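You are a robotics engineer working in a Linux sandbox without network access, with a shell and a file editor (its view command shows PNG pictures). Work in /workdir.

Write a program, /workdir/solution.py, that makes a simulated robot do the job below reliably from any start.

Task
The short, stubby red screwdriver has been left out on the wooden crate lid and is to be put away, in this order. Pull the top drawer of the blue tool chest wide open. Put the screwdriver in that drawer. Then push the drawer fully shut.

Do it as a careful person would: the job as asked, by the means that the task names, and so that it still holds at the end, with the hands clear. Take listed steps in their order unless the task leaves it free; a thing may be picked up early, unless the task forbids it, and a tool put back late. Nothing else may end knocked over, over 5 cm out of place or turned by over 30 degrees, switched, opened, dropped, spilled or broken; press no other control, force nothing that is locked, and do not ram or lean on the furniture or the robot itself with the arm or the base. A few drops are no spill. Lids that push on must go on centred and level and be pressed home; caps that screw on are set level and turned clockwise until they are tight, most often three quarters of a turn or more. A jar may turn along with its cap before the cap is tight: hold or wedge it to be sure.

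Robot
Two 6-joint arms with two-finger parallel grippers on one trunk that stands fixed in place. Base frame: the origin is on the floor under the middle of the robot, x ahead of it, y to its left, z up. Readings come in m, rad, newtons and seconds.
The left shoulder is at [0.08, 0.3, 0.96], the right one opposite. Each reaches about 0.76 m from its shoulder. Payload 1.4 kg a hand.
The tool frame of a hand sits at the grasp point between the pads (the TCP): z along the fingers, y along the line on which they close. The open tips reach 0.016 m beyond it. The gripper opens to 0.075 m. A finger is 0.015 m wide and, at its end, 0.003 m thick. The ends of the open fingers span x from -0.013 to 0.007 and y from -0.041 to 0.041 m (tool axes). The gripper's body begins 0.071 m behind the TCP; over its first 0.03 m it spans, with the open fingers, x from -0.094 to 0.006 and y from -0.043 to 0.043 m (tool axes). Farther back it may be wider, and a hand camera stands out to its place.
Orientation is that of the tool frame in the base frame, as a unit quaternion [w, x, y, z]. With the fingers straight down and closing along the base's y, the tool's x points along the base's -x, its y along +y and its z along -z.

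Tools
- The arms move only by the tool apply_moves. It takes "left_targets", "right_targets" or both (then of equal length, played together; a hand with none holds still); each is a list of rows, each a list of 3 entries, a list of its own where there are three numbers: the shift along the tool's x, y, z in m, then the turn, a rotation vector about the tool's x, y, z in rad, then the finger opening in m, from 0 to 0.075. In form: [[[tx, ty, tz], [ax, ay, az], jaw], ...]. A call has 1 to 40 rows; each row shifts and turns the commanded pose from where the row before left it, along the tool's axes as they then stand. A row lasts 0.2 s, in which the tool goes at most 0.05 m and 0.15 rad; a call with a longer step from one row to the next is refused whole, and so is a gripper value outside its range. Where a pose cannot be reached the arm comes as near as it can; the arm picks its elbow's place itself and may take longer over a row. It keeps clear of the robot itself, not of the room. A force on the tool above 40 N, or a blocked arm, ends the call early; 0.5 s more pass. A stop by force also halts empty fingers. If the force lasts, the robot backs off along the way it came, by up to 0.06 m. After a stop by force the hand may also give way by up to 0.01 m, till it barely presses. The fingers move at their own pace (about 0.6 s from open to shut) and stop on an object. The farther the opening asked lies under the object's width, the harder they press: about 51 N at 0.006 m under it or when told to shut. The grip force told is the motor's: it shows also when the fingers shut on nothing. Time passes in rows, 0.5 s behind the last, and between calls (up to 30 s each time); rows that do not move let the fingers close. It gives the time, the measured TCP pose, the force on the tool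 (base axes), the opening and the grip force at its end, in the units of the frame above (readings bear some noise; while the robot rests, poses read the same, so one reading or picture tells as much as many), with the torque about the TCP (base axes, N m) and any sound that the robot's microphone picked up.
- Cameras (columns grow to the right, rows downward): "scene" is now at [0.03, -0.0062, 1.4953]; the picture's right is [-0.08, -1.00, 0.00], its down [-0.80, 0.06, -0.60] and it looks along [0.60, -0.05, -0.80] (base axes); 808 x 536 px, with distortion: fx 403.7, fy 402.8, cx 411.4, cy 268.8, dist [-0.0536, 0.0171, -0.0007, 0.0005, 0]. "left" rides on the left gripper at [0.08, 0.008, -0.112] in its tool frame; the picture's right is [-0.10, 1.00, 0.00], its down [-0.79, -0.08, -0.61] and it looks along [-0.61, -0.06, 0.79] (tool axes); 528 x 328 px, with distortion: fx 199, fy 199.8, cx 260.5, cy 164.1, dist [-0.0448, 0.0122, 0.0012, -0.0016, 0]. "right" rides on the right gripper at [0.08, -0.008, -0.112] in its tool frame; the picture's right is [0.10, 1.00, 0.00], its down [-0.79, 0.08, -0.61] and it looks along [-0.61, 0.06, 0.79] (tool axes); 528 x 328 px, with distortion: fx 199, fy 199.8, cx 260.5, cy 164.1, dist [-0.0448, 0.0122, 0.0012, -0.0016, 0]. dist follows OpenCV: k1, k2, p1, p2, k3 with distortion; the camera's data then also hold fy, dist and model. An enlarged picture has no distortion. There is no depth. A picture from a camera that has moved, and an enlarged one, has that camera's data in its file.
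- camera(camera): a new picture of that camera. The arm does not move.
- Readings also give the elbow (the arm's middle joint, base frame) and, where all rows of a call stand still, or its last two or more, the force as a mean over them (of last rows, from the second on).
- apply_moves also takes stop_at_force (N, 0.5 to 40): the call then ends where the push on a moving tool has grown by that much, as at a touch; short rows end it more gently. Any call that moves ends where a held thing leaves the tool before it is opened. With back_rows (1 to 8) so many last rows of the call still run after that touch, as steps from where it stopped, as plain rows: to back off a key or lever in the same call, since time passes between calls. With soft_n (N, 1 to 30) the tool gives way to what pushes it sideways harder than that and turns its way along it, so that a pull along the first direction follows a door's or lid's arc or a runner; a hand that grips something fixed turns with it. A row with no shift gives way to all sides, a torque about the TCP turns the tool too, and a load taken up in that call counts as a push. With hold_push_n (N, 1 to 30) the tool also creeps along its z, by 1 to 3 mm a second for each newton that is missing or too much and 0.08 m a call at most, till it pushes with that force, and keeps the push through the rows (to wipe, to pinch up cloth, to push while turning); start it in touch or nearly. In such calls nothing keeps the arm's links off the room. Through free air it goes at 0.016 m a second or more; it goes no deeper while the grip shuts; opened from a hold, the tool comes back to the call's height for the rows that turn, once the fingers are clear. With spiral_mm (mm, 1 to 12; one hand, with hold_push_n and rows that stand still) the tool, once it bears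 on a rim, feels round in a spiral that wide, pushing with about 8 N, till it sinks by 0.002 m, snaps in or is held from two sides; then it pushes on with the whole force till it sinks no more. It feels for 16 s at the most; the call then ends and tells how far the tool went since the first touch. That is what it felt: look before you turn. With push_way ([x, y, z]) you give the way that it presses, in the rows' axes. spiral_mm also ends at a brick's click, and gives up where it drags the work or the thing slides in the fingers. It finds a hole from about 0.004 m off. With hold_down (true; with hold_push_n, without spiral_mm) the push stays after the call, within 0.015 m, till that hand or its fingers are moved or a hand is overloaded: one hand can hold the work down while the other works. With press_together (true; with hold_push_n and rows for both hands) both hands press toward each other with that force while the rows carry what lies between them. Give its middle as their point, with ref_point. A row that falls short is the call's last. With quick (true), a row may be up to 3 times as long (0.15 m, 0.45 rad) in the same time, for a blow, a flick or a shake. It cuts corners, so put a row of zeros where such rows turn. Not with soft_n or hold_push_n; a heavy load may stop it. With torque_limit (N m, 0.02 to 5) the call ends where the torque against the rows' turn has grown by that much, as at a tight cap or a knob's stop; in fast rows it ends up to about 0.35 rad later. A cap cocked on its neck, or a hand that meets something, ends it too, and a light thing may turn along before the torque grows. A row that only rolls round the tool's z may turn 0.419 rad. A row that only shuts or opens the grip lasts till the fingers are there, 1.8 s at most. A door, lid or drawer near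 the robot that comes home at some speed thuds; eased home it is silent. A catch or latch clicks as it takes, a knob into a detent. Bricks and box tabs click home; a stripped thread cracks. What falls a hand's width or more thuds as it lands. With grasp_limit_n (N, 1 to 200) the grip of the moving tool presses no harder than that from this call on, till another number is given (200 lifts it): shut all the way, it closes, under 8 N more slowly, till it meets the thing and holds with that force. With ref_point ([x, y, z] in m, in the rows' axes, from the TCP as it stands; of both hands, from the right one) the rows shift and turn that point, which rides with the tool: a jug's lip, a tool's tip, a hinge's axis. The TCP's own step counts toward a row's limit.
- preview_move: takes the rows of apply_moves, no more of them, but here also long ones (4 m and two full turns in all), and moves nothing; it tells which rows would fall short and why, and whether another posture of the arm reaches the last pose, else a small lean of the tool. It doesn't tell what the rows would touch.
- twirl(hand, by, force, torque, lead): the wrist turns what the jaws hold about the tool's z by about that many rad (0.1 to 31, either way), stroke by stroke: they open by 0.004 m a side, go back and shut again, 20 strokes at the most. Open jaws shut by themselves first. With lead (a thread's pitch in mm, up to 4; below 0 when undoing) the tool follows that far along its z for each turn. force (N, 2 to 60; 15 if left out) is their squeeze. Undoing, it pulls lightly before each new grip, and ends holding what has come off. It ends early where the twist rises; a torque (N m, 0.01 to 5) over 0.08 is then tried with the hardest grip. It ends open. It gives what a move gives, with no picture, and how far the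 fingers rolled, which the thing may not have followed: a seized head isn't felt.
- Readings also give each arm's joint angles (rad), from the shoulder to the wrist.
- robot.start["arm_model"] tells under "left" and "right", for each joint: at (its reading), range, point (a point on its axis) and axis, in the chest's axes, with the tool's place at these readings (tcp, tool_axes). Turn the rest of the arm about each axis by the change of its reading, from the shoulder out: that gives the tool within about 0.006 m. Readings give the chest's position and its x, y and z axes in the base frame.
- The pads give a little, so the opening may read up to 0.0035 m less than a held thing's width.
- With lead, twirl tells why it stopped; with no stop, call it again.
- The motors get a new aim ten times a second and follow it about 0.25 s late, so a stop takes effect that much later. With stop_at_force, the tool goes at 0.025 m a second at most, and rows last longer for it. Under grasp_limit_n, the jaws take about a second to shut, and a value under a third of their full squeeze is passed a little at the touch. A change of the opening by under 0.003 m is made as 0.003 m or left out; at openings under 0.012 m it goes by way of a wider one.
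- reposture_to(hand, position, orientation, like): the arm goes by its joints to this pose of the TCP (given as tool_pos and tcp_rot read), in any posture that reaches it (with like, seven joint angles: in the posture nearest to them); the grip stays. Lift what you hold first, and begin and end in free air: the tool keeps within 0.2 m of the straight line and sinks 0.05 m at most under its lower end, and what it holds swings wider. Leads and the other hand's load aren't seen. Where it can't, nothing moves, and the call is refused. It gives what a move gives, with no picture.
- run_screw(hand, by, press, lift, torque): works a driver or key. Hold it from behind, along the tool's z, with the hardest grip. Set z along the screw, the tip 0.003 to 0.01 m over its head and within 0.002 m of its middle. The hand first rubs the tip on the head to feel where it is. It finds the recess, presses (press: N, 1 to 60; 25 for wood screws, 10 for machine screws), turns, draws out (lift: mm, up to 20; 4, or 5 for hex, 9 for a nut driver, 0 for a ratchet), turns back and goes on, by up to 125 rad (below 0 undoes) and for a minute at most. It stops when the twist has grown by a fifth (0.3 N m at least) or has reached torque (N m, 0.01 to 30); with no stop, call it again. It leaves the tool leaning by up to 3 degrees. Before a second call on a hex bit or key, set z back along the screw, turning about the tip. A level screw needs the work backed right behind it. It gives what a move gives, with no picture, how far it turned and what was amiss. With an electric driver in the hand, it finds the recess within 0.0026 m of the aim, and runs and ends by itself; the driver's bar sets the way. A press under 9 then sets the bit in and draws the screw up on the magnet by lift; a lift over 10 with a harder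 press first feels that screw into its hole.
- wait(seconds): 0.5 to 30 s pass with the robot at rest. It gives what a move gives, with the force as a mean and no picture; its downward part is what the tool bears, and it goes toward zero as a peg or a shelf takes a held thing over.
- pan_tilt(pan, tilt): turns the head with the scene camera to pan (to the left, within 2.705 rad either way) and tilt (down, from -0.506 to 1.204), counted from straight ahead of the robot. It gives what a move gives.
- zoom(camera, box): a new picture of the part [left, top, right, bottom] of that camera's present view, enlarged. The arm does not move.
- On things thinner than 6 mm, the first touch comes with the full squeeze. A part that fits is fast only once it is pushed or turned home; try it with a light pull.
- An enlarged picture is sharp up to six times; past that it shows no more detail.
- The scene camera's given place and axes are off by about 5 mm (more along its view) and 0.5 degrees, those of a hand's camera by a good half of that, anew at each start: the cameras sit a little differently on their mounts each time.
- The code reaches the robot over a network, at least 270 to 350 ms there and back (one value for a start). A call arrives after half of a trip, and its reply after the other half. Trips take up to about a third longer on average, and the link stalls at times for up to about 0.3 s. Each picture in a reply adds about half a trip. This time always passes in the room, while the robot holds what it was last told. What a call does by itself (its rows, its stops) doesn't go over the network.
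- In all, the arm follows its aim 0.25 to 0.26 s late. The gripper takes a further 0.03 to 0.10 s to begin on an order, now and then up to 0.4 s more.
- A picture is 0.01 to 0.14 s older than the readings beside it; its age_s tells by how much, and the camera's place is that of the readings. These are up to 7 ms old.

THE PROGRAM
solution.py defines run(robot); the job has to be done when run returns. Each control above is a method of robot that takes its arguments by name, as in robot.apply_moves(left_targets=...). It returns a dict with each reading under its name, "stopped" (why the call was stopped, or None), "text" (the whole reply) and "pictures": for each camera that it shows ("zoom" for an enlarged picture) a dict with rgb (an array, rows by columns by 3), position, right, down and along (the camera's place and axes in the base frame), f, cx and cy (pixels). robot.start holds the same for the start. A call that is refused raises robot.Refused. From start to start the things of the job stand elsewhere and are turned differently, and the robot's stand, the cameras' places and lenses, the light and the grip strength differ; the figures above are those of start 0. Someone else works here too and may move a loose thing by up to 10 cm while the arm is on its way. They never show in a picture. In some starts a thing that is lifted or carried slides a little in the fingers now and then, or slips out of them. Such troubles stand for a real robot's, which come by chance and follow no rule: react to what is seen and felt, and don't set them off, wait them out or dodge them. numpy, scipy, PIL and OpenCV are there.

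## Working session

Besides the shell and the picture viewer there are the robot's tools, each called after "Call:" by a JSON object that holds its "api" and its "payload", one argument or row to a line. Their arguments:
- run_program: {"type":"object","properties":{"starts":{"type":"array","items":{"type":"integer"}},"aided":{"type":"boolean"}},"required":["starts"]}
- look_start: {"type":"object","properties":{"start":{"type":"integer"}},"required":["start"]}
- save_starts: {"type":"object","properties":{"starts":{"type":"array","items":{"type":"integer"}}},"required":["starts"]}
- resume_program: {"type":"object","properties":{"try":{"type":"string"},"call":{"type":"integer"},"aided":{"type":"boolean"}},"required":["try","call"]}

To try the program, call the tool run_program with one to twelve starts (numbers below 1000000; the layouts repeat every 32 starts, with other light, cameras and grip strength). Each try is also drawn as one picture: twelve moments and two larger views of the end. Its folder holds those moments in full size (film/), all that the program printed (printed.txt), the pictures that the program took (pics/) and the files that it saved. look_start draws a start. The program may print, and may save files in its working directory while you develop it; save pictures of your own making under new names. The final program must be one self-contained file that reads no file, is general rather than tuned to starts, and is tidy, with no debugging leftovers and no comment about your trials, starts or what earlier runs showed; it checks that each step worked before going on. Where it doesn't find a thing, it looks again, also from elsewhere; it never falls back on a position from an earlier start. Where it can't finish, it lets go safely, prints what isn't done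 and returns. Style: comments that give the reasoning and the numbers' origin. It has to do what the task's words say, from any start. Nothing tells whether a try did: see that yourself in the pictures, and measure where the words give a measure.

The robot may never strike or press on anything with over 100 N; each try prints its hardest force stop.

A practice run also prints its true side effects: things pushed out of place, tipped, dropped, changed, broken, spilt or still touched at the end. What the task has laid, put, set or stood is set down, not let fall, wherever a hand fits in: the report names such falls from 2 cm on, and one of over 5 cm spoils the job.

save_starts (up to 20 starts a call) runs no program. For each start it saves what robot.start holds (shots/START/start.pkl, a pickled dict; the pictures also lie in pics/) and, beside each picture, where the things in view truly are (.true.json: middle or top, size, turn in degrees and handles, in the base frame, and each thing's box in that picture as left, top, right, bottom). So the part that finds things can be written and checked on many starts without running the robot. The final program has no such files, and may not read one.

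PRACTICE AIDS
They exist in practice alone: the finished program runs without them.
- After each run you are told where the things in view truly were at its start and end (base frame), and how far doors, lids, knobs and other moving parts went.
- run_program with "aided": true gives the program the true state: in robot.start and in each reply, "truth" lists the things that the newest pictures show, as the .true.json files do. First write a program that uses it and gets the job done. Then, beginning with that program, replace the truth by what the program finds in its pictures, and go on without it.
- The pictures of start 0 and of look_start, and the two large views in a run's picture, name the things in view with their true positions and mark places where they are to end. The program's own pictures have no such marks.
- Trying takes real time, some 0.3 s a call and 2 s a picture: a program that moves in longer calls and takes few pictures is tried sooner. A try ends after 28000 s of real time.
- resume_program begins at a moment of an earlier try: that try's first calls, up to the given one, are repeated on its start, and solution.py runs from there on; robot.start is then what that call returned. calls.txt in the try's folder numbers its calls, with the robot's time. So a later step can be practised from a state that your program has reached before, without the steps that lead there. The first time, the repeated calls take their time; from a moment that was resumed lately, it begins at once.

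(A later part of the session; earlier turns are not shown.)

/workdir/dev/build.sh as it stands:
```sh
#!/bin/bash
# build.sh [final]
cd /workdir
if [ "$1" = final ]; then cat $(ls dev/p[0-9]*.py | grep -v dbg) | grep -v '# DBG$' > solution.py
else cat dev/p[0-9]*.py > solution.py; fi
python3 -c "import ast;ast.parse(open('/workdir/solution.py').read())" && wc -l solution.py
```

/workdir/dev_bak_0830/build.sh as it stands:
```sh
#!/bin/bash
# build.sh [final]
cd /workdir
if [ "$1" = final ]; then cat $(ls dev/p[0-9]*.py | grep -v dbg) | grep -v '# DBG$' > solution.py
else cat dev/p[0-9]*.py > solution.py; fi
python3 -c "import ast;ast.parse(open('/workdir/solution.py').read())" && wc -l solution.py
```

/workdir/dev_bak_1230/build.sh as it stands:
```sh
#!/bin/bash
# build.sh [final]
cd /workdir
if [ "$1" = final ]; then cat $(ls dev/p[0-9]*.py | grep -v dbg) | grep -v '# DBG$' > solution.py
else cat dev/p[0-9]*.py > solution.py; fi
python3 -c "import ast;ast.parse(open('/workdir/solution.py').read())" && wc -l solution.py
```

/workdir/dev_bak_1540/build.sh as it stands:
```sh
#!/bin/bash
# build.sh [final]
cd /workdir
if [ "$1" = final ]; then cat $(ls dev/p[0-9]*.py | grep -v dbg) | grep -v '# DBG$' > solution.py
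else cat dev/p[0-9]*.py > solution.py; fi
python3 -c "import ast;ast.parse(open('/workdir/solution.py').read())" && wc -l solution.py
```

```bash
cd /workdir; dev/build.sh final; sed -n 1,420p solution.py
```

```text
1220 solution.py
"""Put the stubby screwdriver away in the top drawer of the tool chest.

The head camera finds the chest by its bright pulls. The right hand pinches the top pull,
draws the drawer to its stop and keeps hold of it. The left hand takes the screwdriver
from the crate lid, lays it in the drawer and withdraws; the right hand then pushes the
drawer home and lets go.

The arms are soft and their readings are some millimetres off. So every pose is first
found in a picture, and the last centimetre is felt for. Each step is checked by the
fingers' gap, by the way travelled or by a picture, and is repeated if it didn't work.
Lengths are in m and angles in rad, in the base frame, unless a comment says otherwise.
"""

from contextlib import suppress
from itertools import product

import cv2
import numpy as np
from scipy.optimize import least_squares, minimize
from scipy.spatial.transform import Rotation

# ---------------------------------------------------------------- the things' sizes (m)

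# Tool chest, measured on enlarged pictures and by touch. Each pull is an angle strip
# with a lip that hangs down; "the pull" below is the middle of the top lip's front.
PULL_HEIGHT = 0.912     # above the floor
PULL_LENGTH = 0.585
LIP_HEIGHT = 0.022
PULL_SPACING = 0.093    # from one drawer to the next
FACE_BEHIND = 0.028     # from the pull to the drawer's face
TRAVEL = 0.375          # from shut to the runners' stop
INSIDE_FRONT = 0.047    # from the pull to the drawer's inside
INSIDE_HALF_WIDTH = 0.304
DRAWER_FLOOR, SIDE_TOP, FRONT_TOP = 0.852, 0.916, 0.928

# Crate lid: the height of its panel, and of the battens that frame it over that.
PANEL, BATTEN = 0.800, 0.018

# Screwdriver: rings as (distance from the butt, half width, colour up to the next ring).
RED, BLACK, STEEL = 1, 2, 3
PROFILE = [(0.000, 0.0040, RED), (0.003, 0.0125, RED), (0.007, 0.0158, RED),
           (0.0085, 0.0167, BLACK), (0.022, 0.0165, BLACK), (0.029, 0.0157, BLACK),
           (0.040, 0.0128, RED), (0.044, 0.0122, RED), (0.048, 0.0137, RED),
           (0.050, 0.0127, RED), (0.053, 0.0030, STEEL), (0.080, 0.0027, BLACK),
           (0.095, 0.0013, BLACK)]
GRIP_AT = 0.021         # the middle of the handle's thick part, from the butt
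AXIS_HEIGHT = 0.0165    # of its axis over what it lies on
REST_DIP = np.radians(7)  # it lies on its taper, with the tip down
# What a fit to a picture keeps as it was guessed: height and slope, the range, or nothing.
LYING, HELD, FREE = "lying", "held", "free"

# The hand.
WIDE = 0.075            # the gripper's full opening
RELEASE = 0.044         # frees the 33 mm handle without spreading far
PAD = np.array([-0.002, 0.0, 0.007])  # on the handle's axis: the tips reach 9 mm past it
HOVER = 0.06            # from here the hand's camera sees the whole screwdriver
CREEP = 0.003           # one step when feeling; about 1 N downward on these soft joints
STROKE = 0.055          # of a finger on the handle, which rolls half as far
ENTRY = 0.15            # the straight way into the drawer
# Heights that a travelling hand keeps above. The clutter on the lid is up to 45 mm high,
# and an outstretched hand can hang 40 mm below its command.
OVER_LID, OVER_RIM = PANEL + 0.085, FRONT_TOP + 0.045
ALL_WAYS = np.radians(np.arange(0, 360, 15))
# ---------------------------------------------------------------- geometry

UP = np.array([0.0, 0.0, 1.0])


def unit(v):
    v = np.asarray(v, float)
    return v / np.linalg.norm(v)


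def turn(axis, angle):
    return Rotation.from_rotvec(unit(axis) * angle).as_matrix()


def level(heading):
    """The level unit vector with this heading."""
    return np.array([np.cos(heading), np.sin(heading), 0.0])


def wrap(angle):
    return (angle + np.pi) % (2 * np.pi) - np.pi


def angle_between(R0, R1):
    return np.linalg.norm(Rotation.from_matrix(R0.T @ R1).as_rotvec())


def descend(cost, start, step, **options):
    """A local minimum of a cost that has no useful gradient."""
    simplex = start + step * np.eye(len(start) + 1, len(start), -1)
    return minimize(cost, start, method="Nelder-Mead",
                    options={"initial_simplex": simplex, "maxfev": 350, **options})


def aim(heading, pitch, roll=0.0):
    """Tool axes with the fingers along a heading, pitched below level and rolled.

    With no roll the jaws close level and the camera hangs below the hand.
    """
    ahead = np.array([[0, 0, 1], [0, 1, 0], [-1, 0, 0]], float)
    return turn(UP, heading) @ turn([0, 1, 0], pitch) @ ahead @ turn(UP, roll)


class Kinematics:
    """One arm: a yaw joint, three parallel pitch joints, a wrist swing and a roll."""

    def __init__(self, start, hand):
        model = start["arm_model"][hand]
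        self.used = [i for i, a in enumerate(model["axis"]) if np.linalg.norm(a) > 0.5]
        origin, axes = np.array(start["chest position"]), np.array(start["chest axes"]).T
        self.at = np.array(model["at"])[self.used]
        self.range = np.array(model["range"])[self.used]
        self.points = np.array(model["point"])[self.used] @ axes.T + origin
        self.axes = np.array([unit(model["axis"][i]) for i in self.used]) @ axes.T
        self.tcp = axes @ np.array(model["tcp"]) + origin
        self.tool = Rotation.from_matrix(axes @ np.array(model["tool_axes"]).T).as_matrix()
        # The link lengths are read off a posture that lies flat in the x-z plane.
        self.flat = np.array([0.0, *self.at[1:4], np.pi / 2, 0.0])
        p, R, points, axes = self.chain(self.flat)
        self.base, shoulder, elbow, wrist = points[:4]
        centre = points[5] + axes[5] * ((points[4] - points[5]) @ axes[5])
        self.centre_in_tool = R.T @ (centre - p)
        self.shoulder = shoulder - self.base
        links = np.array([elbow - shoulder, wrist - elbow, R[:, 2] * ((centre - wrist) @ R[:, 2])])
        self.lengths = np.linalg.norm(links, axis=1)
        self.slopes = np.arctan2(-links[:, 2], links[:, 0])
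        self.signs = np.sign([axes[0][2], axes[4] @ R[:, 0], axes[5] @ R[:, 2]])

    def chain(self, q):
        R, shift, points, axes = np.eye(3), np.zeros(3), [], []
        for point, axis, change in zip(self.points, self.axes, q - self.at):
            points.append(R @ point + shift)
            axes.append(R @ axis)
            step = turn(axis, change)
            shift = shift + R @ (point - step @ point)
            R = R @ step
        return R @ self.tcp + shift, R @ self.tool, np.array(points), np.array(axes)

    def forward(self, q):
        return self.chain(q)[:2]

    def inverse(self, p, R):
        """Joint angles (elbow up) for a pose, and the room left to the nearest limit.

        The room is in rad; 1 cm of unused arm's length counts as 0.1 rad.
        """
        centre = p + R @ self.centre_in_tool - self.base
        heading = np.arctan2(centre[1], centre[0])
        out = level(heading)
        side = np.array([-out[1], out[0], 0.0])
        swing = np.arcsin(np.clip(R[:, 2] @ side, -1, 1))
        slope = np.arctan2(-R[2, 2], R[:, 2] @ out)
        upper, fore, last = self.lengths
        x = centre @ out - self.shoulder[0] - last * np.cos(slope)
        z = centre[2] - self.shoulder[2] + last * np.sin(slope)
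        span = np.hypot(x, z)
        bend = np.arccos(np.clip((span**2 - upper**2 - fore**2) / (2 * upper * fore), -1, 1))
        first = np.arctan2(-z, x) - np.arctan2(fore * np.sin(bend), upper + fore * np.cos(bend))
        hinge = -np.sin(slope) * out - np.cos(slope) * UP
        roll = np.arctan2(-(R[:, 1] @ hinge), R[:, 0] @ hinge)
        changes = np.array([first, first + bend, slope]) - self.slopes
        q = self.flat + [self.signs[0] * heading, changes[0], changes[1] - changes[0],
                         wrap(changes[2] - changes[1]), -self.signs[1] * swing,
                         self.signs[2] * roll]
        room = min((q - self.range[:, 0]).min(), (self.range[:, 1] - q).min(),
                   10 * (upper + fore - span))
        return q, room


def hand_outline(gap):
    """Points on the hand's outline in the tool frame, at most 1 cm apart.

    The fingers' ends, the body and the camera's place are from the data sheet; the
    rest is measured on enlarged side views of the hand.
    """
    edges = []
    # x, z and thickness at the corners of a finger, which is a three-cornered plate
    corners = [(0.007, -0.066, 0.025), (0.007, -0.045, 0.025), (0.007, 0.016, 0.003),
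               (-0.010, 0.016, 0.003), (-0.060, -0.037, 0.020), (-0.097, -0.048, 0.025),
               (-0.097, -0.066, 0.025)]
    for s in (-1, 1):
        edges.append([(x, s * (gap / 2 + thick), z) for x, z, thick in corners])
    for z in (-0.066, -0.090):  # the slide that carries the fingers
        edges.append([(0.006, -0.045, z), (0.006, 0.045, z), (-0.097, 0.045, z),
                      (-0.097, -0.045, z), (0.006, -0.045, z)])
    ring = np.linspace(0, 2 * np.pi, 9)
    for z, r in ((-0.11, 0.032), (-0.13, 0.032), (-0.15, 0.045), (-0.18, 0.06), (-0.22, 0.06)):
        edges.append([(-0.044 + r * np.cos(a), r * np.sin(a), z) for a in ring])  # motor, wrist
    for y in (-0.018, 0.018):  # the camera and its stalk
        edges.append([(0.0, y / 2, -0.120), (0.070, y, -0.120), (0.085, y, -0.107),
                      (0.100, y, -0.122), (0.085, y, -0.137)])
    points = []
    for edge in edges:
        edge = np.array(edge)
        for a, b in zip(edge[:-1], edge[1:]):
            points.append(np.linspace(a, b, int(np.linalg.norm(b - a) / 0.01) + 2))
    return np.vstack(points)


def finger_tips(gap):
    """The outer corners of the fingers' ends in the tool frame."""
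    return np.array([(x, y, 0.016) for x in (-0.010, 0.007)
                     for y in (-gap / 2 - 0.003, gap / 2 + 0.003)])


def lowest(points, p, R):
    """The height of the lowest of these tool-frame points with the tool at a pose."""
    return p[2] + (points @ R[2]).min()


def across(heading, lean, tilt):
    """Tool axes for jaws that close across a rod lying along the heading.

    From fingers straight down, `lean` swings them toward the heading (the camera
    then sinks) and `tilt` rolls the hand about the rod.
    """
    return turn(level(heading), tilt) @ aim(heading, np.pi / 2 - lean)


# ---------------------------------------------------------------- cameras

def camera_axes(pic):
    return np.array([pic["right"], pic["down"], pic["along"]], float).T


def rays(pic, pixels):
    """Base-frame directions through pixels, scaled to one unit along the view."""
    fy = pic.get("fy", pic["f"])
    matrix = np.array([[pic["f"], 0, pic["cx"]], [0, fy, pic["cy"]], [0, 0, 1]])
    flat = cv2.undistortPoints(np.asarray(pixels, float).reshape(-1, 1, 2), matrix,
                               np.asarray(pic.get("dist", np.zeros(5)), float)).reshape(-1, 2)
    return np.c_[flat, np.ones(len(flat))] @ camera_axes(pic).T


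def at_height(pic, pixels, z):
    """Where the rays through pixels meet the level plane at this height."""
    d = rays(pic, pixels)
    return pic["position"] + d * ((z - pic["position"][2]) / d[:, 2:])


def project(pic, points):
    """Pixels of base-frame points; points far outside the view stay outside."""
    local = (np.asarray(points, float) - pic["position"]) @ camera_axes(pic)
    depth = np.maximum(local[..., 2], 1e-3)
    x, y = np.clip(local[..., 0] / depth, -3, 3), np.clip(local[..., 1] / depth, -3, 3)
    if "dist" in pic:
        k1, k2, p1, p2, k3 = pic["dist"]
        r = x * x + y * y
        gain = 1 + r * (k1 + r * (k2 + r * k3))
        x, y = (x * gain + 2 * p1 * x * y + p2 * (r + 2 * x * x),
                y * gain + 2 * p2 * x * y + p1 * (r + 2 * y * y))
    return np.stack([pic["f"] * x + pic["cx"], pic.get("fy", pic["f"]) * y + pic["cy"]], -1)


def sample(pic, image, points):
    """The image's values where a 2-d grid of base-frame points shows; 0 outside it."""
    uv = project(pic, points).astype(np.float32)
    return cv2.remap(image, uv[..., 0], uv[..., 1], cv2.INTER_LINEAR)


# ---------------------------------------------------------------- finding things

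def soft(x):
    """A smooth step from 0 to 1 as x passes from about -2 to 2."""
    return 1 / (1 + np.exp(-np.clip(x, -20, 20)))


def log_colours(rgb):
    """Logs of the channels: their differences hardly change with the brightness."""
    return np.moveaxis(np.log(cv2.GaussianBlur(rgb.astype(np.float32), (0, 0), 0.7) + 10), -1, 0)


def colour_cast(rgb):
    """A camera's gains of red, green and blue, from a view of mostly grey things.
    They differ from camera to camera by up to 15 %."""
    r, g, b = log_colours(rgb)
    return np.exp([np.median(r - g), 0, np.median(b - g)])


def balanced(pic, cast):
    return {**pic, "rgb": np.clip((pic["rgb"] + 10.0) / cast - 10, 0, 255).astype(np.uint8)}


def redness(rgb):
    """Near 1 on the handle's red: log R/G is 0.75 there, and 0.4 where it is overexposed.
    Wood and brass come to 0.35 as well, but have much more green than blue."""
    r, g, b = log_colours(rgb)
    return soft((r - g - np.maximum(g - b - 0.1, 0) - 0.34) / 0.05)


def blueness(rgb):
    """Log B/R: some 0.8 higher on the chest's paint than on bare metal in any light."""
    r, _, b = log_colours(rgb)
    return b - r


class Chest:
    """The shut top drawer's pull, and the chest's axes: inward, to the left and up."""

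    def __init__(self, pull, heading):
        self.pull, self.heading = pull, heading
        self.axes = turn(UP, heading)
        self.inward, self.left = self.axes[:, 0], self.axes[:, 1]

    def front(self, sideways, heights):
        """A grid of points on the plane of the lips, from the pull."""
        return self.pull + sideways[None, :, None] * self.left + heights[:, None, None] * UP


def spot_chest(pic):
    """Roughly where the chest is: the upright plane on which the four top lips show
    as bare metal with blue paint below, each at its height. None if there is none."""
    blue = blueness(pic["rgb"])
    sideways = np.arange(-0.8, 0.8, 0.01)
    lips = -PULL_SPACING * np.arange(4)
    heights = np.r_[lips, lips - LIP_HEIGHT / 2 - 0.012]
    best, chest = 0.4 * PULL_LENGTH / 0.01, None
    for heading in np.radians(np.arange(-20, 21, 2)):
        for x in np.arange(0.5, 1.1, 0.005):
            guess = Chest(np.array([x, -0.2, PULL_HEIGHT]), heading)
            seen = sample(pic, blue, guess.front(sideways, heights))
            match = np.clip((seen[4:] - seen[:4]) / 0.5, -1, 1)
            if match.mean(0).sum() > best:
                best = match.mean(0).sum()
                window = np.convolve(match[0] - 0.3, np.ones(round(PULL_LENGTH / 0.01)), "same")
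                chest = Chest(guess.pull + sideways[window.argmax()] * guess.left, heading)
    return chest


def measure_chest(pic, rough):
    """Place the chest by the lower corners of its top lip. They are level and a known
    length apart, which fixes range and heading. None if the lip isn't seen whole."""
    sideways, heights = np.arange(-0.38, 0.38, 0.001), np.arange(0.010, -0.036, -0.0005)
    blue = sample(pic, blueness(pic["rgb"]), rough.front(sideways, heights))
    metal, paint = np.percentile(blue[:, abs(sideways) < 0.2], [15, 85])
    blue = soft(10 * ((blue - metal) / max(paint - metal, 0.3) - 0.5))
    edge = (1 - blue[:-8]) * blue[8:]  # metal, and paint 4 mm lower
    columns = np.flatnonzero((edge.max(0) > 0.5) & (abs(sideways) < 0.26))
    if len(columns) < 300:
        return None
    lower = (heights[:-8] - 0.002) @ edge[:, columns]**2 / (edge[:, columns]**2).sum(0)
    line = least_squares(lambda c: np.polyval(c, sideways[columns]) - lower, [0, np.median(lower)],
                         loss="soft_l1", f_scale=0.0005).x
    rows = np.round((heights[0] - np.polyval(line, sideways) - 0.005) / 0.0005).astype(int)
    on_lip = cv2.blur(blue, (1, 7))[np.clip(rows, 0, len(heights) - 1), np.arange(len(sideways))]
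    middle = len(sideways) // 2
    painted = np.flatnonzero(np.convolve(on_lip, np.ones(5) / 5, "same") > 0.5)
    if not (painted < middle).any() or not (painted > middle).any():
        return None
    ends = sideways[[painted[painted < middle].max(), painted[painted > middle].min()]]
    corners = rough.pull + ends[:, None] * rough.left + np.polyval(line, ends)[:, None] * UP
    if abs(PULL_LENGTH / (ends[1] - ends[0]) - 1) > 0.05:
        return None
    sights = (corners - pic["position"]) / (pic["position"][2] - corners[:, 2:])
    right, left = pic["position"] + sights * PULL_LENGTH / np.linalg.norm(sights[1] - sights[0])
    along = left - right
    return Chest((left + right) / 2 + LIP_HEIGHT / 2 * UP, np.arctan2(-along[0], along[1]))


def lip_offset(pic, chest):
    """How much higher than expected the right hand, just before it, sees the top lip; 0 if
    it doesn't. Its lower edge has bright metal above and paint, with little red, below. The
    next lip is too far down to be in the search, but the wall over the chest is not."""
    heights = np.arange(-0.055, 0.0555, 0.001)
    # The camera is 8 cm to the right of the fingers, and looks toward them.
    beside = (pic["position"] - chest.pull) @ chest.left + np.arange(0.03, 0.07, 0.001)
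    red = sample(pic, log_colours(pic["rgb"])[0], chest.front(beside, heights - LIP_HEIGHT / 2))
    edge = np.correlate(red.mean(1), np.repeat([-1, 1], 10) / 10)
    strong = np.flatnonzero(edge > 0.6)  # half of what the lip gives
    if len(strong) == 0:
        return 0.0
    return heights[10 + strong[0] + edge[strong[0]:strong[0] + 10].argmax()]


def lying(heading):
    """The screwdriver's axes where it rests on something level."""
    return turn(UP, heading) @ turn([0, 1, 0], REST_DIP)


class Screwdriver:
    """A pose: the point on the axis to grip at, and axes (to the tip, sideways, up)."""

    def __init__(self, grip, axes):
        self.grip, self.axes = grip, axes

    @property
    def heading(self):
        return np.arctan2(self.axes[1, 0], self.axes[0, 0])

    def relative_to(self, p, R):
        return Screwdriver(R.T @ (self.grip - p), R.T @ self.axes)

    def carried_to(self, p, R):
        return Screwdriver(p + R @ self.grip, R @ self.axes)

    def between_pads(self):
        """This tool-frame pose as shut jaws force it to be: centred, and flat against them.
        Friction can keep it askew, so the direction of its axis stays."""
        ahead = self.axes[:, 0]
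        up = unit(np.cross(ahead, [0, -np.sign(ahead[0]), 0]))
        pinched = self.grip + ((PAD - self.grip) @ ahead) * ahead
        return Screwdriver(self.grip - pinched * [0, 1, 0], np.c_[ahead, np.cross(up, ahead), up])

    def depth(self):
        """For a pose in the tool frame: how far the fingertips reach past the axis."""
        across_axis = unit(np.cross(self.axes[:, 0], [0, np.sign(self.axes[0, 0]), 0]))
        return ((finger_tips(0) - self.grip) @ across_axis).max()

    def rings(self):
        """Surface points, ring by ring. The section is a rounded square."""
        a = np.linspace(0, 2 * np.pi, 16, endpoint=False)
        section = np.c_[0 * a, np.cos(a), np.sin(a)]
        section /= np.linalg.norm(section, ord=2.6, axis=1, keepdims=True)
        along, width = np.array(PROFILE)[:, :2].T
        local = width[:, None, None] * section + (along - GRIP_AT)[:, None, None] * [1, 0, 0]
        return self.grip + local @ self.axes.T
```

```bash
cd /workdir; sed -n 420,830p solution.py
```

```text
class Match:
    """Scores screwdriver poses by drawing them over the part of a picture round a place."""

    def __init__(self, pic, place, size):
        self.pic, self.size = pic, size
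        half = 0.09 * pic["f"] / max((place - pic["position"]) @ pic["along"], 0.03)
        self.corner, self.scale = project(pic, place) - half, size / (2 * half)
        warp = np.c_[np.eye(2) * self.scale, -self.corner * self.scale]
        rgb = cv2.GaussianBlur(pic["rgb"], (0, 0), max(0.3, 0.4 / self.scale))
        rgb = cv2.warpAffine(rgb, warp, (size, size), borderValue=(200, 200, 200))
        self.red = redness(rgb)
        # The black grip, sheen and all, is under 0.75 as bright as the red beside it.
        # Shadows on the wood are as dark, but browner; the red's own green and blue,
        # equal in white light, tell the colour cast. The press is as dark too, but green:
        # log G/R is 0.2 there and under 0.05 on the grip.
        r, g, b = log_colours(rgb)
        bright, cast = (np.average(c, weights=self.red + 1e-9) for c in (rgb[..., 0], g - b))
        dark = soft((0.75 - rgb.max(2) / bright) / 0.05) * soft((0.05 + 1.3 * cast - r + b) / 0.04)
        dark *= (1 - self.red) * soft((0.11 - g + r) / 0.02)
        # Dark counts for less than red either way, as fingers are dark too. Before the
        # drawer's black liner it earns nothing, and the bright shaft stands out instead.
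        shown = cv2.warpAffine(np.ones(pic["rgb"].shape[:2]), warp, (size, size))
        gloom = soft((np.average(dark, weights=shown + 1e-9) - 0.62) / 0.04)
        self.gains = {RED: shown * (2 * self.red - 1 + 0.4 * dark * (1 - gloom)),
                      BLACK: shown * ((1.3 * dark - 0.7) * (1 - gloom)
                                      + 0.3 * np.minimum(2 * dark - 1, 0) * gloom),
                      STEEL: shown * gloom * (1 - 2 * dark)}

    def draw(self, thing):
        corners = np.round((project(self.pic, thing.rings()) - self.corner) * self.scale * 16)
        corners = np.clip(corners, -1e5, 1e5).astype(np.int32)
        viewer = (self.pic["position"] - thing.grip) @ thing.axes[:, 0] + GRIP_AT
        labels = np.zeros((self.size, self.size), np.uint8)
        for k in sorted(range(len(PROFILE) - 1),
                        key=lambda k: -abs((PROFILE[k][0] + PROFILE[k + 1][0]) / 2 - viewer)):
            hull = cv2.convexHull(corners[k:k + 2].reshape(-1, 2))
            cv2.fillConvexPoly(labels, hull, PROFILE[k][2], shift=4)
        return labels

    def score(self, thing):
        labels = self.draw(thing)
        return sum(gain[labels == colour].sum() for colour, gain in self.gains.items())

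    def quality(self, thing):
        """From 0 to 1: how well the red parts and, as far as it shows, the grip agree."""
        labels = self.draw(thing)
        red, black = labels == RED, labels == BLACK
        overlap = self.red[red].sum() / max(np.maximum(self.red, red).sum(), 1)
        slack = 0.3 * red.sum() + 1
        return overlap * ((self.gains[BLACK][black] >= 0).sum() + slack) / (black.sum() + slack)

    def centred(self, thing, freedom):
        """The pose shifted so that its red parts lie on the red within some 3 cm of them."""
        grid = np.moveaxis(np.mgrid[:self.size, :self.size][::-1], 0, -1)
        for _ in range(2):
            drawn = self.draw(thing) == RED
            if not drawn.any():
                break
            middle = grid[drawn].mean(0)
            weights = self.red * np.exp(-((grid - middle)**2).sum(-1) / (0.3 * self.size)**2)
            seen = np.tensordot(weights, grid, 2) / (weights.sum() + 1e-9)
            pixel = project(self.pic, thing.grip) + (seen - middle) / self.scale
            depth = (thing.grip - self.pic["position"]) @ self.pic["along"]
            grip = (at_height(self.pic, pixel, thing.grip[2]) if freedom == LYING
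                    else self.pic["position"] + depth * rays(self.pic, pixel))
            thing = Screwdriver(grip[0], thing.axes)
        return thing

    def refine(self, thing, freedom):
        """The best pose near this one."""
        sight = unit(thing.grip - self.pic["position"])
        ways = (np.diag([1, 1, 0]) if freedom == LYING
                else np.c_[camera_axes(self.pic)[:, :2], 2 * sight * (freedom == FREE)])
        # Seen end on, the picture tells little of the axis; this holds it in place then.
        stiffness = 0.002 * self.red.sum()

        def pose(v):
            yaw, dip = 0.1 * v[3], 0.1 * v[4] * (freedom != LYING)
            return Screwdriver(thing.grip + 0.004 * ways @ v[:3],
                               turn(UP, yaw) @ thing.axes @ turn([0, 1, 0], dip))

        def cost(v):
            tried = pose(v)
            # What lies on the lid can't seem steeper than its rest and the camera's error.
            steep = max(abs(tried.axes[2, 0]) - 0.22, 0) * (freedom != HELD)
            return stiffness * (v[3]**2 + v[4]**2 + 2000 * steep) - self.score(tried)

        return pose(descend(cost, np.zeros(5), 1, xatol=0.05, fatol=0.5).x)


def red_spots(pic, near, radius):
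    """Places at the height of `near`, and within a radius of it, that show as red
    patches of a size that the handle's ends could have; the largest comes first."""
    mask = (redness(pic["rgb"]) > 0.5).astype(np.uint8)
    _, _, stats, centres = cv2.connectedComponentsWithStats(mask)
    spots = []
    for pixels, place in zip(stats[1:, cv2.CC_STAT_AREA], at_height(pic, centres, near[2])[1:]):
        depth = (place - pic["position"]) @ pic["along"]
        area = pixels * (depth / pic["f"])**2  # the butt seen square on is 9 cm2
        if depth > 0 and np.linalg.norm(place - near) < radius and 0.4e-4 < area < 40e-4:
            spots.append((area, place))
    return [place for _, place in sorted(spots, key=lambda spot: -spot[0])]


def fit_screwdriver(pic, place, attitudes, freedom):
    """The screwdriver near a place in an enlarged picture, with axes near one of those
    given; None if nothing fits. True fits have a quality of 0.5 to 0.9."""
    match = Match(pic, place, 130)
    guesses = [match.centred(Screwdriver(place, axes), freedom) for axes in attitudes]
    guesses.sort(key=match.score, reverse=True)
    thing = max((match.refine(guess, freedom) for guess in guesses[:4]), key=match.score)
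    match = Match(pic, thing.grip, 300)
    thing = match.refine(match.refine(thing, freedom), freedom)
    return thing if match.quality(thing) > 0.4 else None


# ---------------------------------------------------------------- moving

class Arm:
    """Moves one arm. Rows count from the commanded pose, so that is kept here beside
    the measured one (p, R), which trails it by up to a centimetre."""

    def __init__(self, robot, hand):
        self.robot, self.hand = robot, hand
        self.kinematics = Kinematics(robot.start, hand)
        self.read(robot.start)
        self.command, self.jaw = (self.p, self.R), WIDE
        self.load = np.zeros((0, 3))  # the outline of what it last held, in the tool frame

    def read(self, reply):
        self.p = np.array(reply[f"{self.hand}_tool_pos"])
        self.R = Rotation.from_quat(np.roll(reply[f"{self.hand}_tcp_rot"], -1)).as_matrix()
        self.gap = reply[f"{self.hand}_finger_gap"]

    def holding(self):
        return self.jaw == 0 and self.gap > 0.002

    def play(self, poses, step=0.03, **options):
        """Run straight from pose to pose, in rows of at most this step and 0.12 rad.
        False if the robot cut the move short."""
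        rows, (p, R) = [], self.command
        for goal, axes in poses:
            spin = Rotation.from_matrix(R.T @ axes).as_rotvec()
            count = int(max(np.linalg.norm(goal - p) / step, np.linalg.norm(spin) / 0.12)) + 1
            for _ in range(count):
                shift = R.T @ (goal - p) / count
                rows.append([shift.tolist(), (spin / count).tolist(), self.jaw])
                R = R @ Rotation.from_rotvec(spin / count).as_matrix()
            p, R = goal, axes
        for first in range(0, len(rows), 40):
            reply = self.robot.apply_moves(**{f"{self.hand}_targets": rows[first:first + 40]},
                                           **options)
            self.read(reply)
            if reply["stopped"] or "out of reach" in reply["text"]:
                # The command is then set back to where the tool got.
                self.command = self.p, R if angle_between(R, self.R) < 0.04 else self.R
                return False
        self.command = p, R
        return True

    def shift(self, by, **options):
        return self.play([(self.command[0] + by, self.command[1])], **options)

    def set_jaws(self, opening):
        self.jaw = float(opening)
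        self.play([self.command] * 4)  # they take 0.6 s and may start 0.5 s late

    def travel(self, p, R, floor=0.0):
        """Go to a pose by turning the joints evenly, which can't leave their ranges. On
        the way the shoulder lifts the hand and its load till they clear the floor given.

        With the elbow almost straight, friction alone can read as a force that stops the
        move. So it is taken up once more, slowly, unless the load was lost.
        """
        outline = hand_outline(self.jaw)
        if self.holding():
            outline = np.vstack([outline, self.load])
        for step in (0.03, 0.01):
            first, last = (self.kinematics.inverse(*pose)[0] for pose in (self.command, (p, R)))
            poses = []
            for q in np.linspace(first, last, int(abs(last - first).max() / 0.06) + 2):
                pose = self.kinematics.forward(q)
                while lowest(outline, *pose) < floor and q[1] > first[1] - 1:
                    q[1] -= 0.01
                    pose = self.kinematics.forward(q)
                poses.append(pose)
            if self.play(poses + [(p, R)], step):
                return True
            if self.jaw == 0 and not self.holding():
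                break
        return False

    def step_to(self, p):
        """Add to the command what is missing to this place. While the hand keeps moving
        the same way its lag stays the same, and it arrives within a millimetre or two."""
        self.shift(p - self.p, step=0.01)

    def feel(self, way, limit, steps, **options):
        """Creep one way, at most to the level of a limit. True if something stopped the hand.

        Friction hides a light touch in the force readings, but the soft joints show it:
        so many steps then bring less than one.
        """
        left = [(limit - self.p) @ way]
        while left[-1] > 0:
            self.shift(CREEP * way, **options)
            left.append((limit - self.p) @ way)
            if len(left) > steps and left[-steps - 1] - left[-1] < CREEP:
                return True
        return False

    def feel_down(self, expected):
        """Downward a step adds only 1 N, and a joint that turns back can cost two."""
        return self.feel(-UP, expected - 0.035 * UP, 4)

    def feel_along(self, way, expected, steps):
        """Along the arm a step adds 4 N or more, so the touch has to end sooner."""
        return self.feel(way, expected + 0.03 * way, steps, stop_at_force=14)

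    def rise(self, height):
        """Lift a hand that presses lightly on something off it, by about this much."""
        target = self.p[2] + height - CREEP / 2
        self.shift(3 * CREEP * UP)
        for _ in range(8):
            if self.p[2] < target:
                self.shift(CREEP * UP)


# ---------------------------------------------------------------- planning

def plan_pinch(kinematics, chest):
    """Where along the pull, and with which tool axes, one hand can follow the whole stroke.

    The jaws close upright on the strip. Nearly level fingers and a place near the middle
    are preferred; the arm must stretch for the shut drawer and fold for the open one.
    """
    options = []
    for aside, heading, pitch in product(np.arange(-0.24, 0.25, 0.02), np.radians([0, 10, 20]),
                                         np.radians(np.arange(4, 25, 4))):
        p = chest.pull + aside * chest.left + 0.004 * UP  # pitched tips lie below the TCP
        R = aim(chest.heading + heading, pitch, -np.pi / 2)
        room = min(kinematics.inverse(p - out * chest.inward, R)[1]
                   for out in np.linspace(-0.025, TRAVEL + 0.015, 6))
        cost = pitch + 0.4 * heading + 0.6 * abs(aside + 0.05) + 7 * max(0, 0.08 - room)
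        options.append((cost, p, R))
    return min(options, key=lambda option: option[0])[1:]


class Grasp:
    """A way to take the lying screwdriver, `along` its axis from the handle's middle.

    The jaws may be `skew` to the axis, and the hand may lean and tilt to reach farther.
    `p` is the TCP once shut, `touch` where the open tips meet the lid, and `back` the way
    out, which keeps the screwdriver between the fingers.
    """

    def __init__(self, thing, flip, skew, lean, tilt, along):
        self.choice = flip, skew, lean, tilt, along
        heading = thing.heading + flip + skew
        self.R = across(heading, lean, tilt)
        self.width = 2 * np.interp(GRIP_AT + along, *np.array(PROFILE)[:, :2].T)
        self.gap = min(WIDE, self.width + 0.023 + 0.022 * abs(skew) + 0.012 * abs(tilt))
        self.surface = thing.grip[2] - AXIS_HEIGHT
        normal = turn(level(heading), tilt) @ UP
        self.back = unit(normal - self.R[:, 2])
        p = thing.grip + along * thing.axes[:, 0] - self.R @ PAD
        sunk = self.surface + 0.001 - lowest(finger_tips(self.width), p, self.R)
        self.p = p + max(sunk, 0) * normal / normal[2]
        self.touch = self.p + (self.surface - lowest(finger_tips(self.gap), self.p, self.R)) * UP
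        self.hover = self.touch + HOVER * self.back


def plan_grasp(kinematics, thing, missed, present=None):
    """The plainest grasp within reach, or None. It shuns the tool axes with which the
    screwdriver was missed before, and keeps near the present ones if they are given.

    Costs are in degrees of tilt, which is what most weakens the hold. Skew and a far lean
    also move the handle toward the end of a pad, where shutting would squeeze it out.
    """
    outline = hand_outline(0.06)
    body = outline[outline[:, 2] < -0.03]
    options = []
    # By the handle from either end, or by the shaft from its tip. Past a lean of 50 degrees
    # the camera would touch the lid.
    for along, flip, least_lean, limit in ((0, 0, -30, 30), (0, 180, -30, 30),
                                           (0.05, 180, 20, 40), (0.06, 180, 20, 40)):
        for skew, lean, tilt in product(range(-30, 31, 15), range(least_lean, 51, 5),
                                        range(-30, 31, 5)):
            if abs(tilt) + abs(skew) / 2 + max(lean - 20, 0) / 3 <= limit:
                cost = abs(tilt) + 0.3 * abs(lean) + 0.45 * abs(skew) + 700 * along + flip / 30
                options.append((cost, np.radians([flip, skew, lean, tilt]), along))
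    best, found = np.inf, None
    for cost, angles, along in sorted(options, key=lambda option: option[0]):
        if cost >= best:
            break
        grasp = Grasp(thing, *angles, along)
        room = kinematics.inverse(grasp.touch, grasp.R)[1]
        if room < 0.01:
            continue
        room = min(room, kinematics.inverse(grasp.hover, grasp.R)[1] + 0.03)
        clear = lowest(body, grasp.touch, grasp.R) - grasp.surface  # best well over a batten
        cost += 400 * max(0, 0.08 - room) + 1500 * max(0, BATTEN + 0.016 - clear)
        cost += 25 * sum(angle_between(R, grasp.R) < 0.35 for R in missed)
        if present is not None:
            cost += 15 * angle_between(present, grasp.R)
        if room > 0.01 and clear > BATTEN - 0.003 and cost < best:
            best, found = cost, grasp
    return found


class Stroke:
    """A way to draw the screwdriver nearer: the back of a finger, laid on the handle with
    its tip `beyond` the top, rolls or drags it along.

    On its side the hand has no camera hanging below it, so it can be held flat and reaches
    5 cm farther than in any grasp. The jaws' gap keeps its body above the battens.
    """

    gap = 0.018

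    def __init__(self, thing, shoulder, pitch, beyond):
        self.back = unit((shoulder - thing.grip) * [1, 1, 0])
        self.R = aim(np.arctan2(-self.back[1], -self.back[0]), pitch, np.pi / 2)
        tip = finger_tips(self.gap)[::2].mean(0)
        self.touch = thing.grip + AXIS_HEIGHT * UP - beyond * self.back - self.R @ tip
        self.hover = self.touch + 0.05 * UP + 0.04 * self.back
        # The handle slopes down to the tip, so tip first it can't be dragged, only rolled.
        ahead, side, _ = thing.axes.T @ self.back
        self.way = self.back if ahead < 0 else np.copysign(1, side) * thing.axes[:, 1]


def plan_stroke(kinematics, thing):
    """The best stroke within reach, or None. The finger's back tapers by 20 degrees, so it
    takes a steeper hand than that to bear on the handle's far side. The tip stays within
    the handle's 16 mm, and so off whatever stands behind it."""
    for beyond, pitch in ((0.012, 40), (0.012, 35), (0.012, 30), (0.012, 25), (0.006, 25),
                          (0.006, 20), (0, 20), (0, 15)):
        stroke = Stroke(thing, kinematics.base, np.radians(pitch), beyond)
        if kinematics.inverse(stroke.touch, stroke.R)[1] > 0.03:
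            return stroke
    return None


class Landing:
    """A tool pose that lays the held screwdriver on a surface, its handle over a place.

    `dip` and `tilt` turn it from the way it rests; it then has `fall` left to settle by.
    """

    def __init__(self, held, place, heading, dip=0.0, tilt=0.0):
        self.R = (turn(UP, heading) @ turn([1, 0, 0], tilt) @ turn([0, 1, 0], REST_DIP + dip)
                  @ held.axes.T)
        self.p = place - self.R @ held.grip
        bearing = np.vstack([held.rings().reshape(-1, 3), finger_tips(RELEASE)])
        rise = place[2] - lowest(bearing, self.p, self.R)
        self.p = self.p + rise * UP
        self.fall = rise - AXIS_HEIGHT
        self.back = unit(0.6 * UP - self.R[:, 2])


def plan_stow(kinematics, held, chest, out, margin):
    """The landing in the near left corner of the drawer, drawn `out` so far, that keeps
    the hand farthest from the rim and a margin inside it. Gives it with that distance,
    less what else is amiss.

    The corner may be at the end of the arm's reach, where only a hand that is tilted
    well over gets to the floor. So all five freedoms are searched.
    """
    corner = chest.pull + chest.axes @ [INSIDE_FRONT - out + margin, INSIDE_HALF_WIDTH - margin, 0]
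    corner[2] = DRAWER_FLOOR
    outline = np.vstack([hand_outline(RELEASE), held.rings()[:, ::4].reshape(-1, 3)])

    def landing(v):
        return Landing(held, corner + 0.1 * (v[0] * chest.inward - v[1] * chest.left), *v[2:])

    def merit(v):
        pose, clear, room = landing(v), np.inf, np.inf
        points = outline @ pose.R.T
        for back in np.linspace(0, ENTRY, 4):  # on the way in as well
            p = pose.p + back * pose.back
            x, y, z = ((points + p - corner) @ chest.axes).T + [[0], [0], [DRAWER_FLOOR]]
            clear = min(clear, np.maximum(z - FRONT_TOP, x).min(),
                        np.maximum(z - SIDE_TOP, -y).min())
            room = min(room, kinematics.inverse(p, pose.R)[1])
        # The command runs up to 8 mm ahead of the hand, and one that straightens the elbow
        # makes the hand bounce. So 18 mm of the arm's length are best left unused.
        return (min(clear, 0.028) - 0.4 * max(0, 0.06 - room) - 0.1 * max(0, 0.18 - room)
                - 1.5 * max(0, pose.fall - 0.008)
                - 0.1 * max(0, abs(v[4]) - 0.95) - 0.1 * max(0, abs(v[3]) - 0.35))

    def cost(v):  # among equals, the most upright
        return 0.003 * (v[3]**2 + v[4]**2) - merit(v)

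    seeds = sorted((np.array([*place, heading, 0, tilt]) for place, heading, tilt in product(
        [(0.7, 0.7), (1.2, 0.5), (0.6, 1.3)], np.radians(np.arange(0, 360, 30)),
        (-0.8, -0.4, 0, 0.4, 0.8))), key=cost)
    for count, step in ((12, 0.2), (3, 0.1)):  # the best few are worth a second descent
        seeds = sorted((descend(cost, v, step).x for v in seeds[:count]), key=cost)
    return landing(seeds[0]), merit(seeds[0])


# ---------------------------------------------------------------- the job

class Unfinished(Exception):
    """A step can't be done; the message says why."""


class Job:
    """The right hand works the drawer and holds it while the left one fetches."""
```

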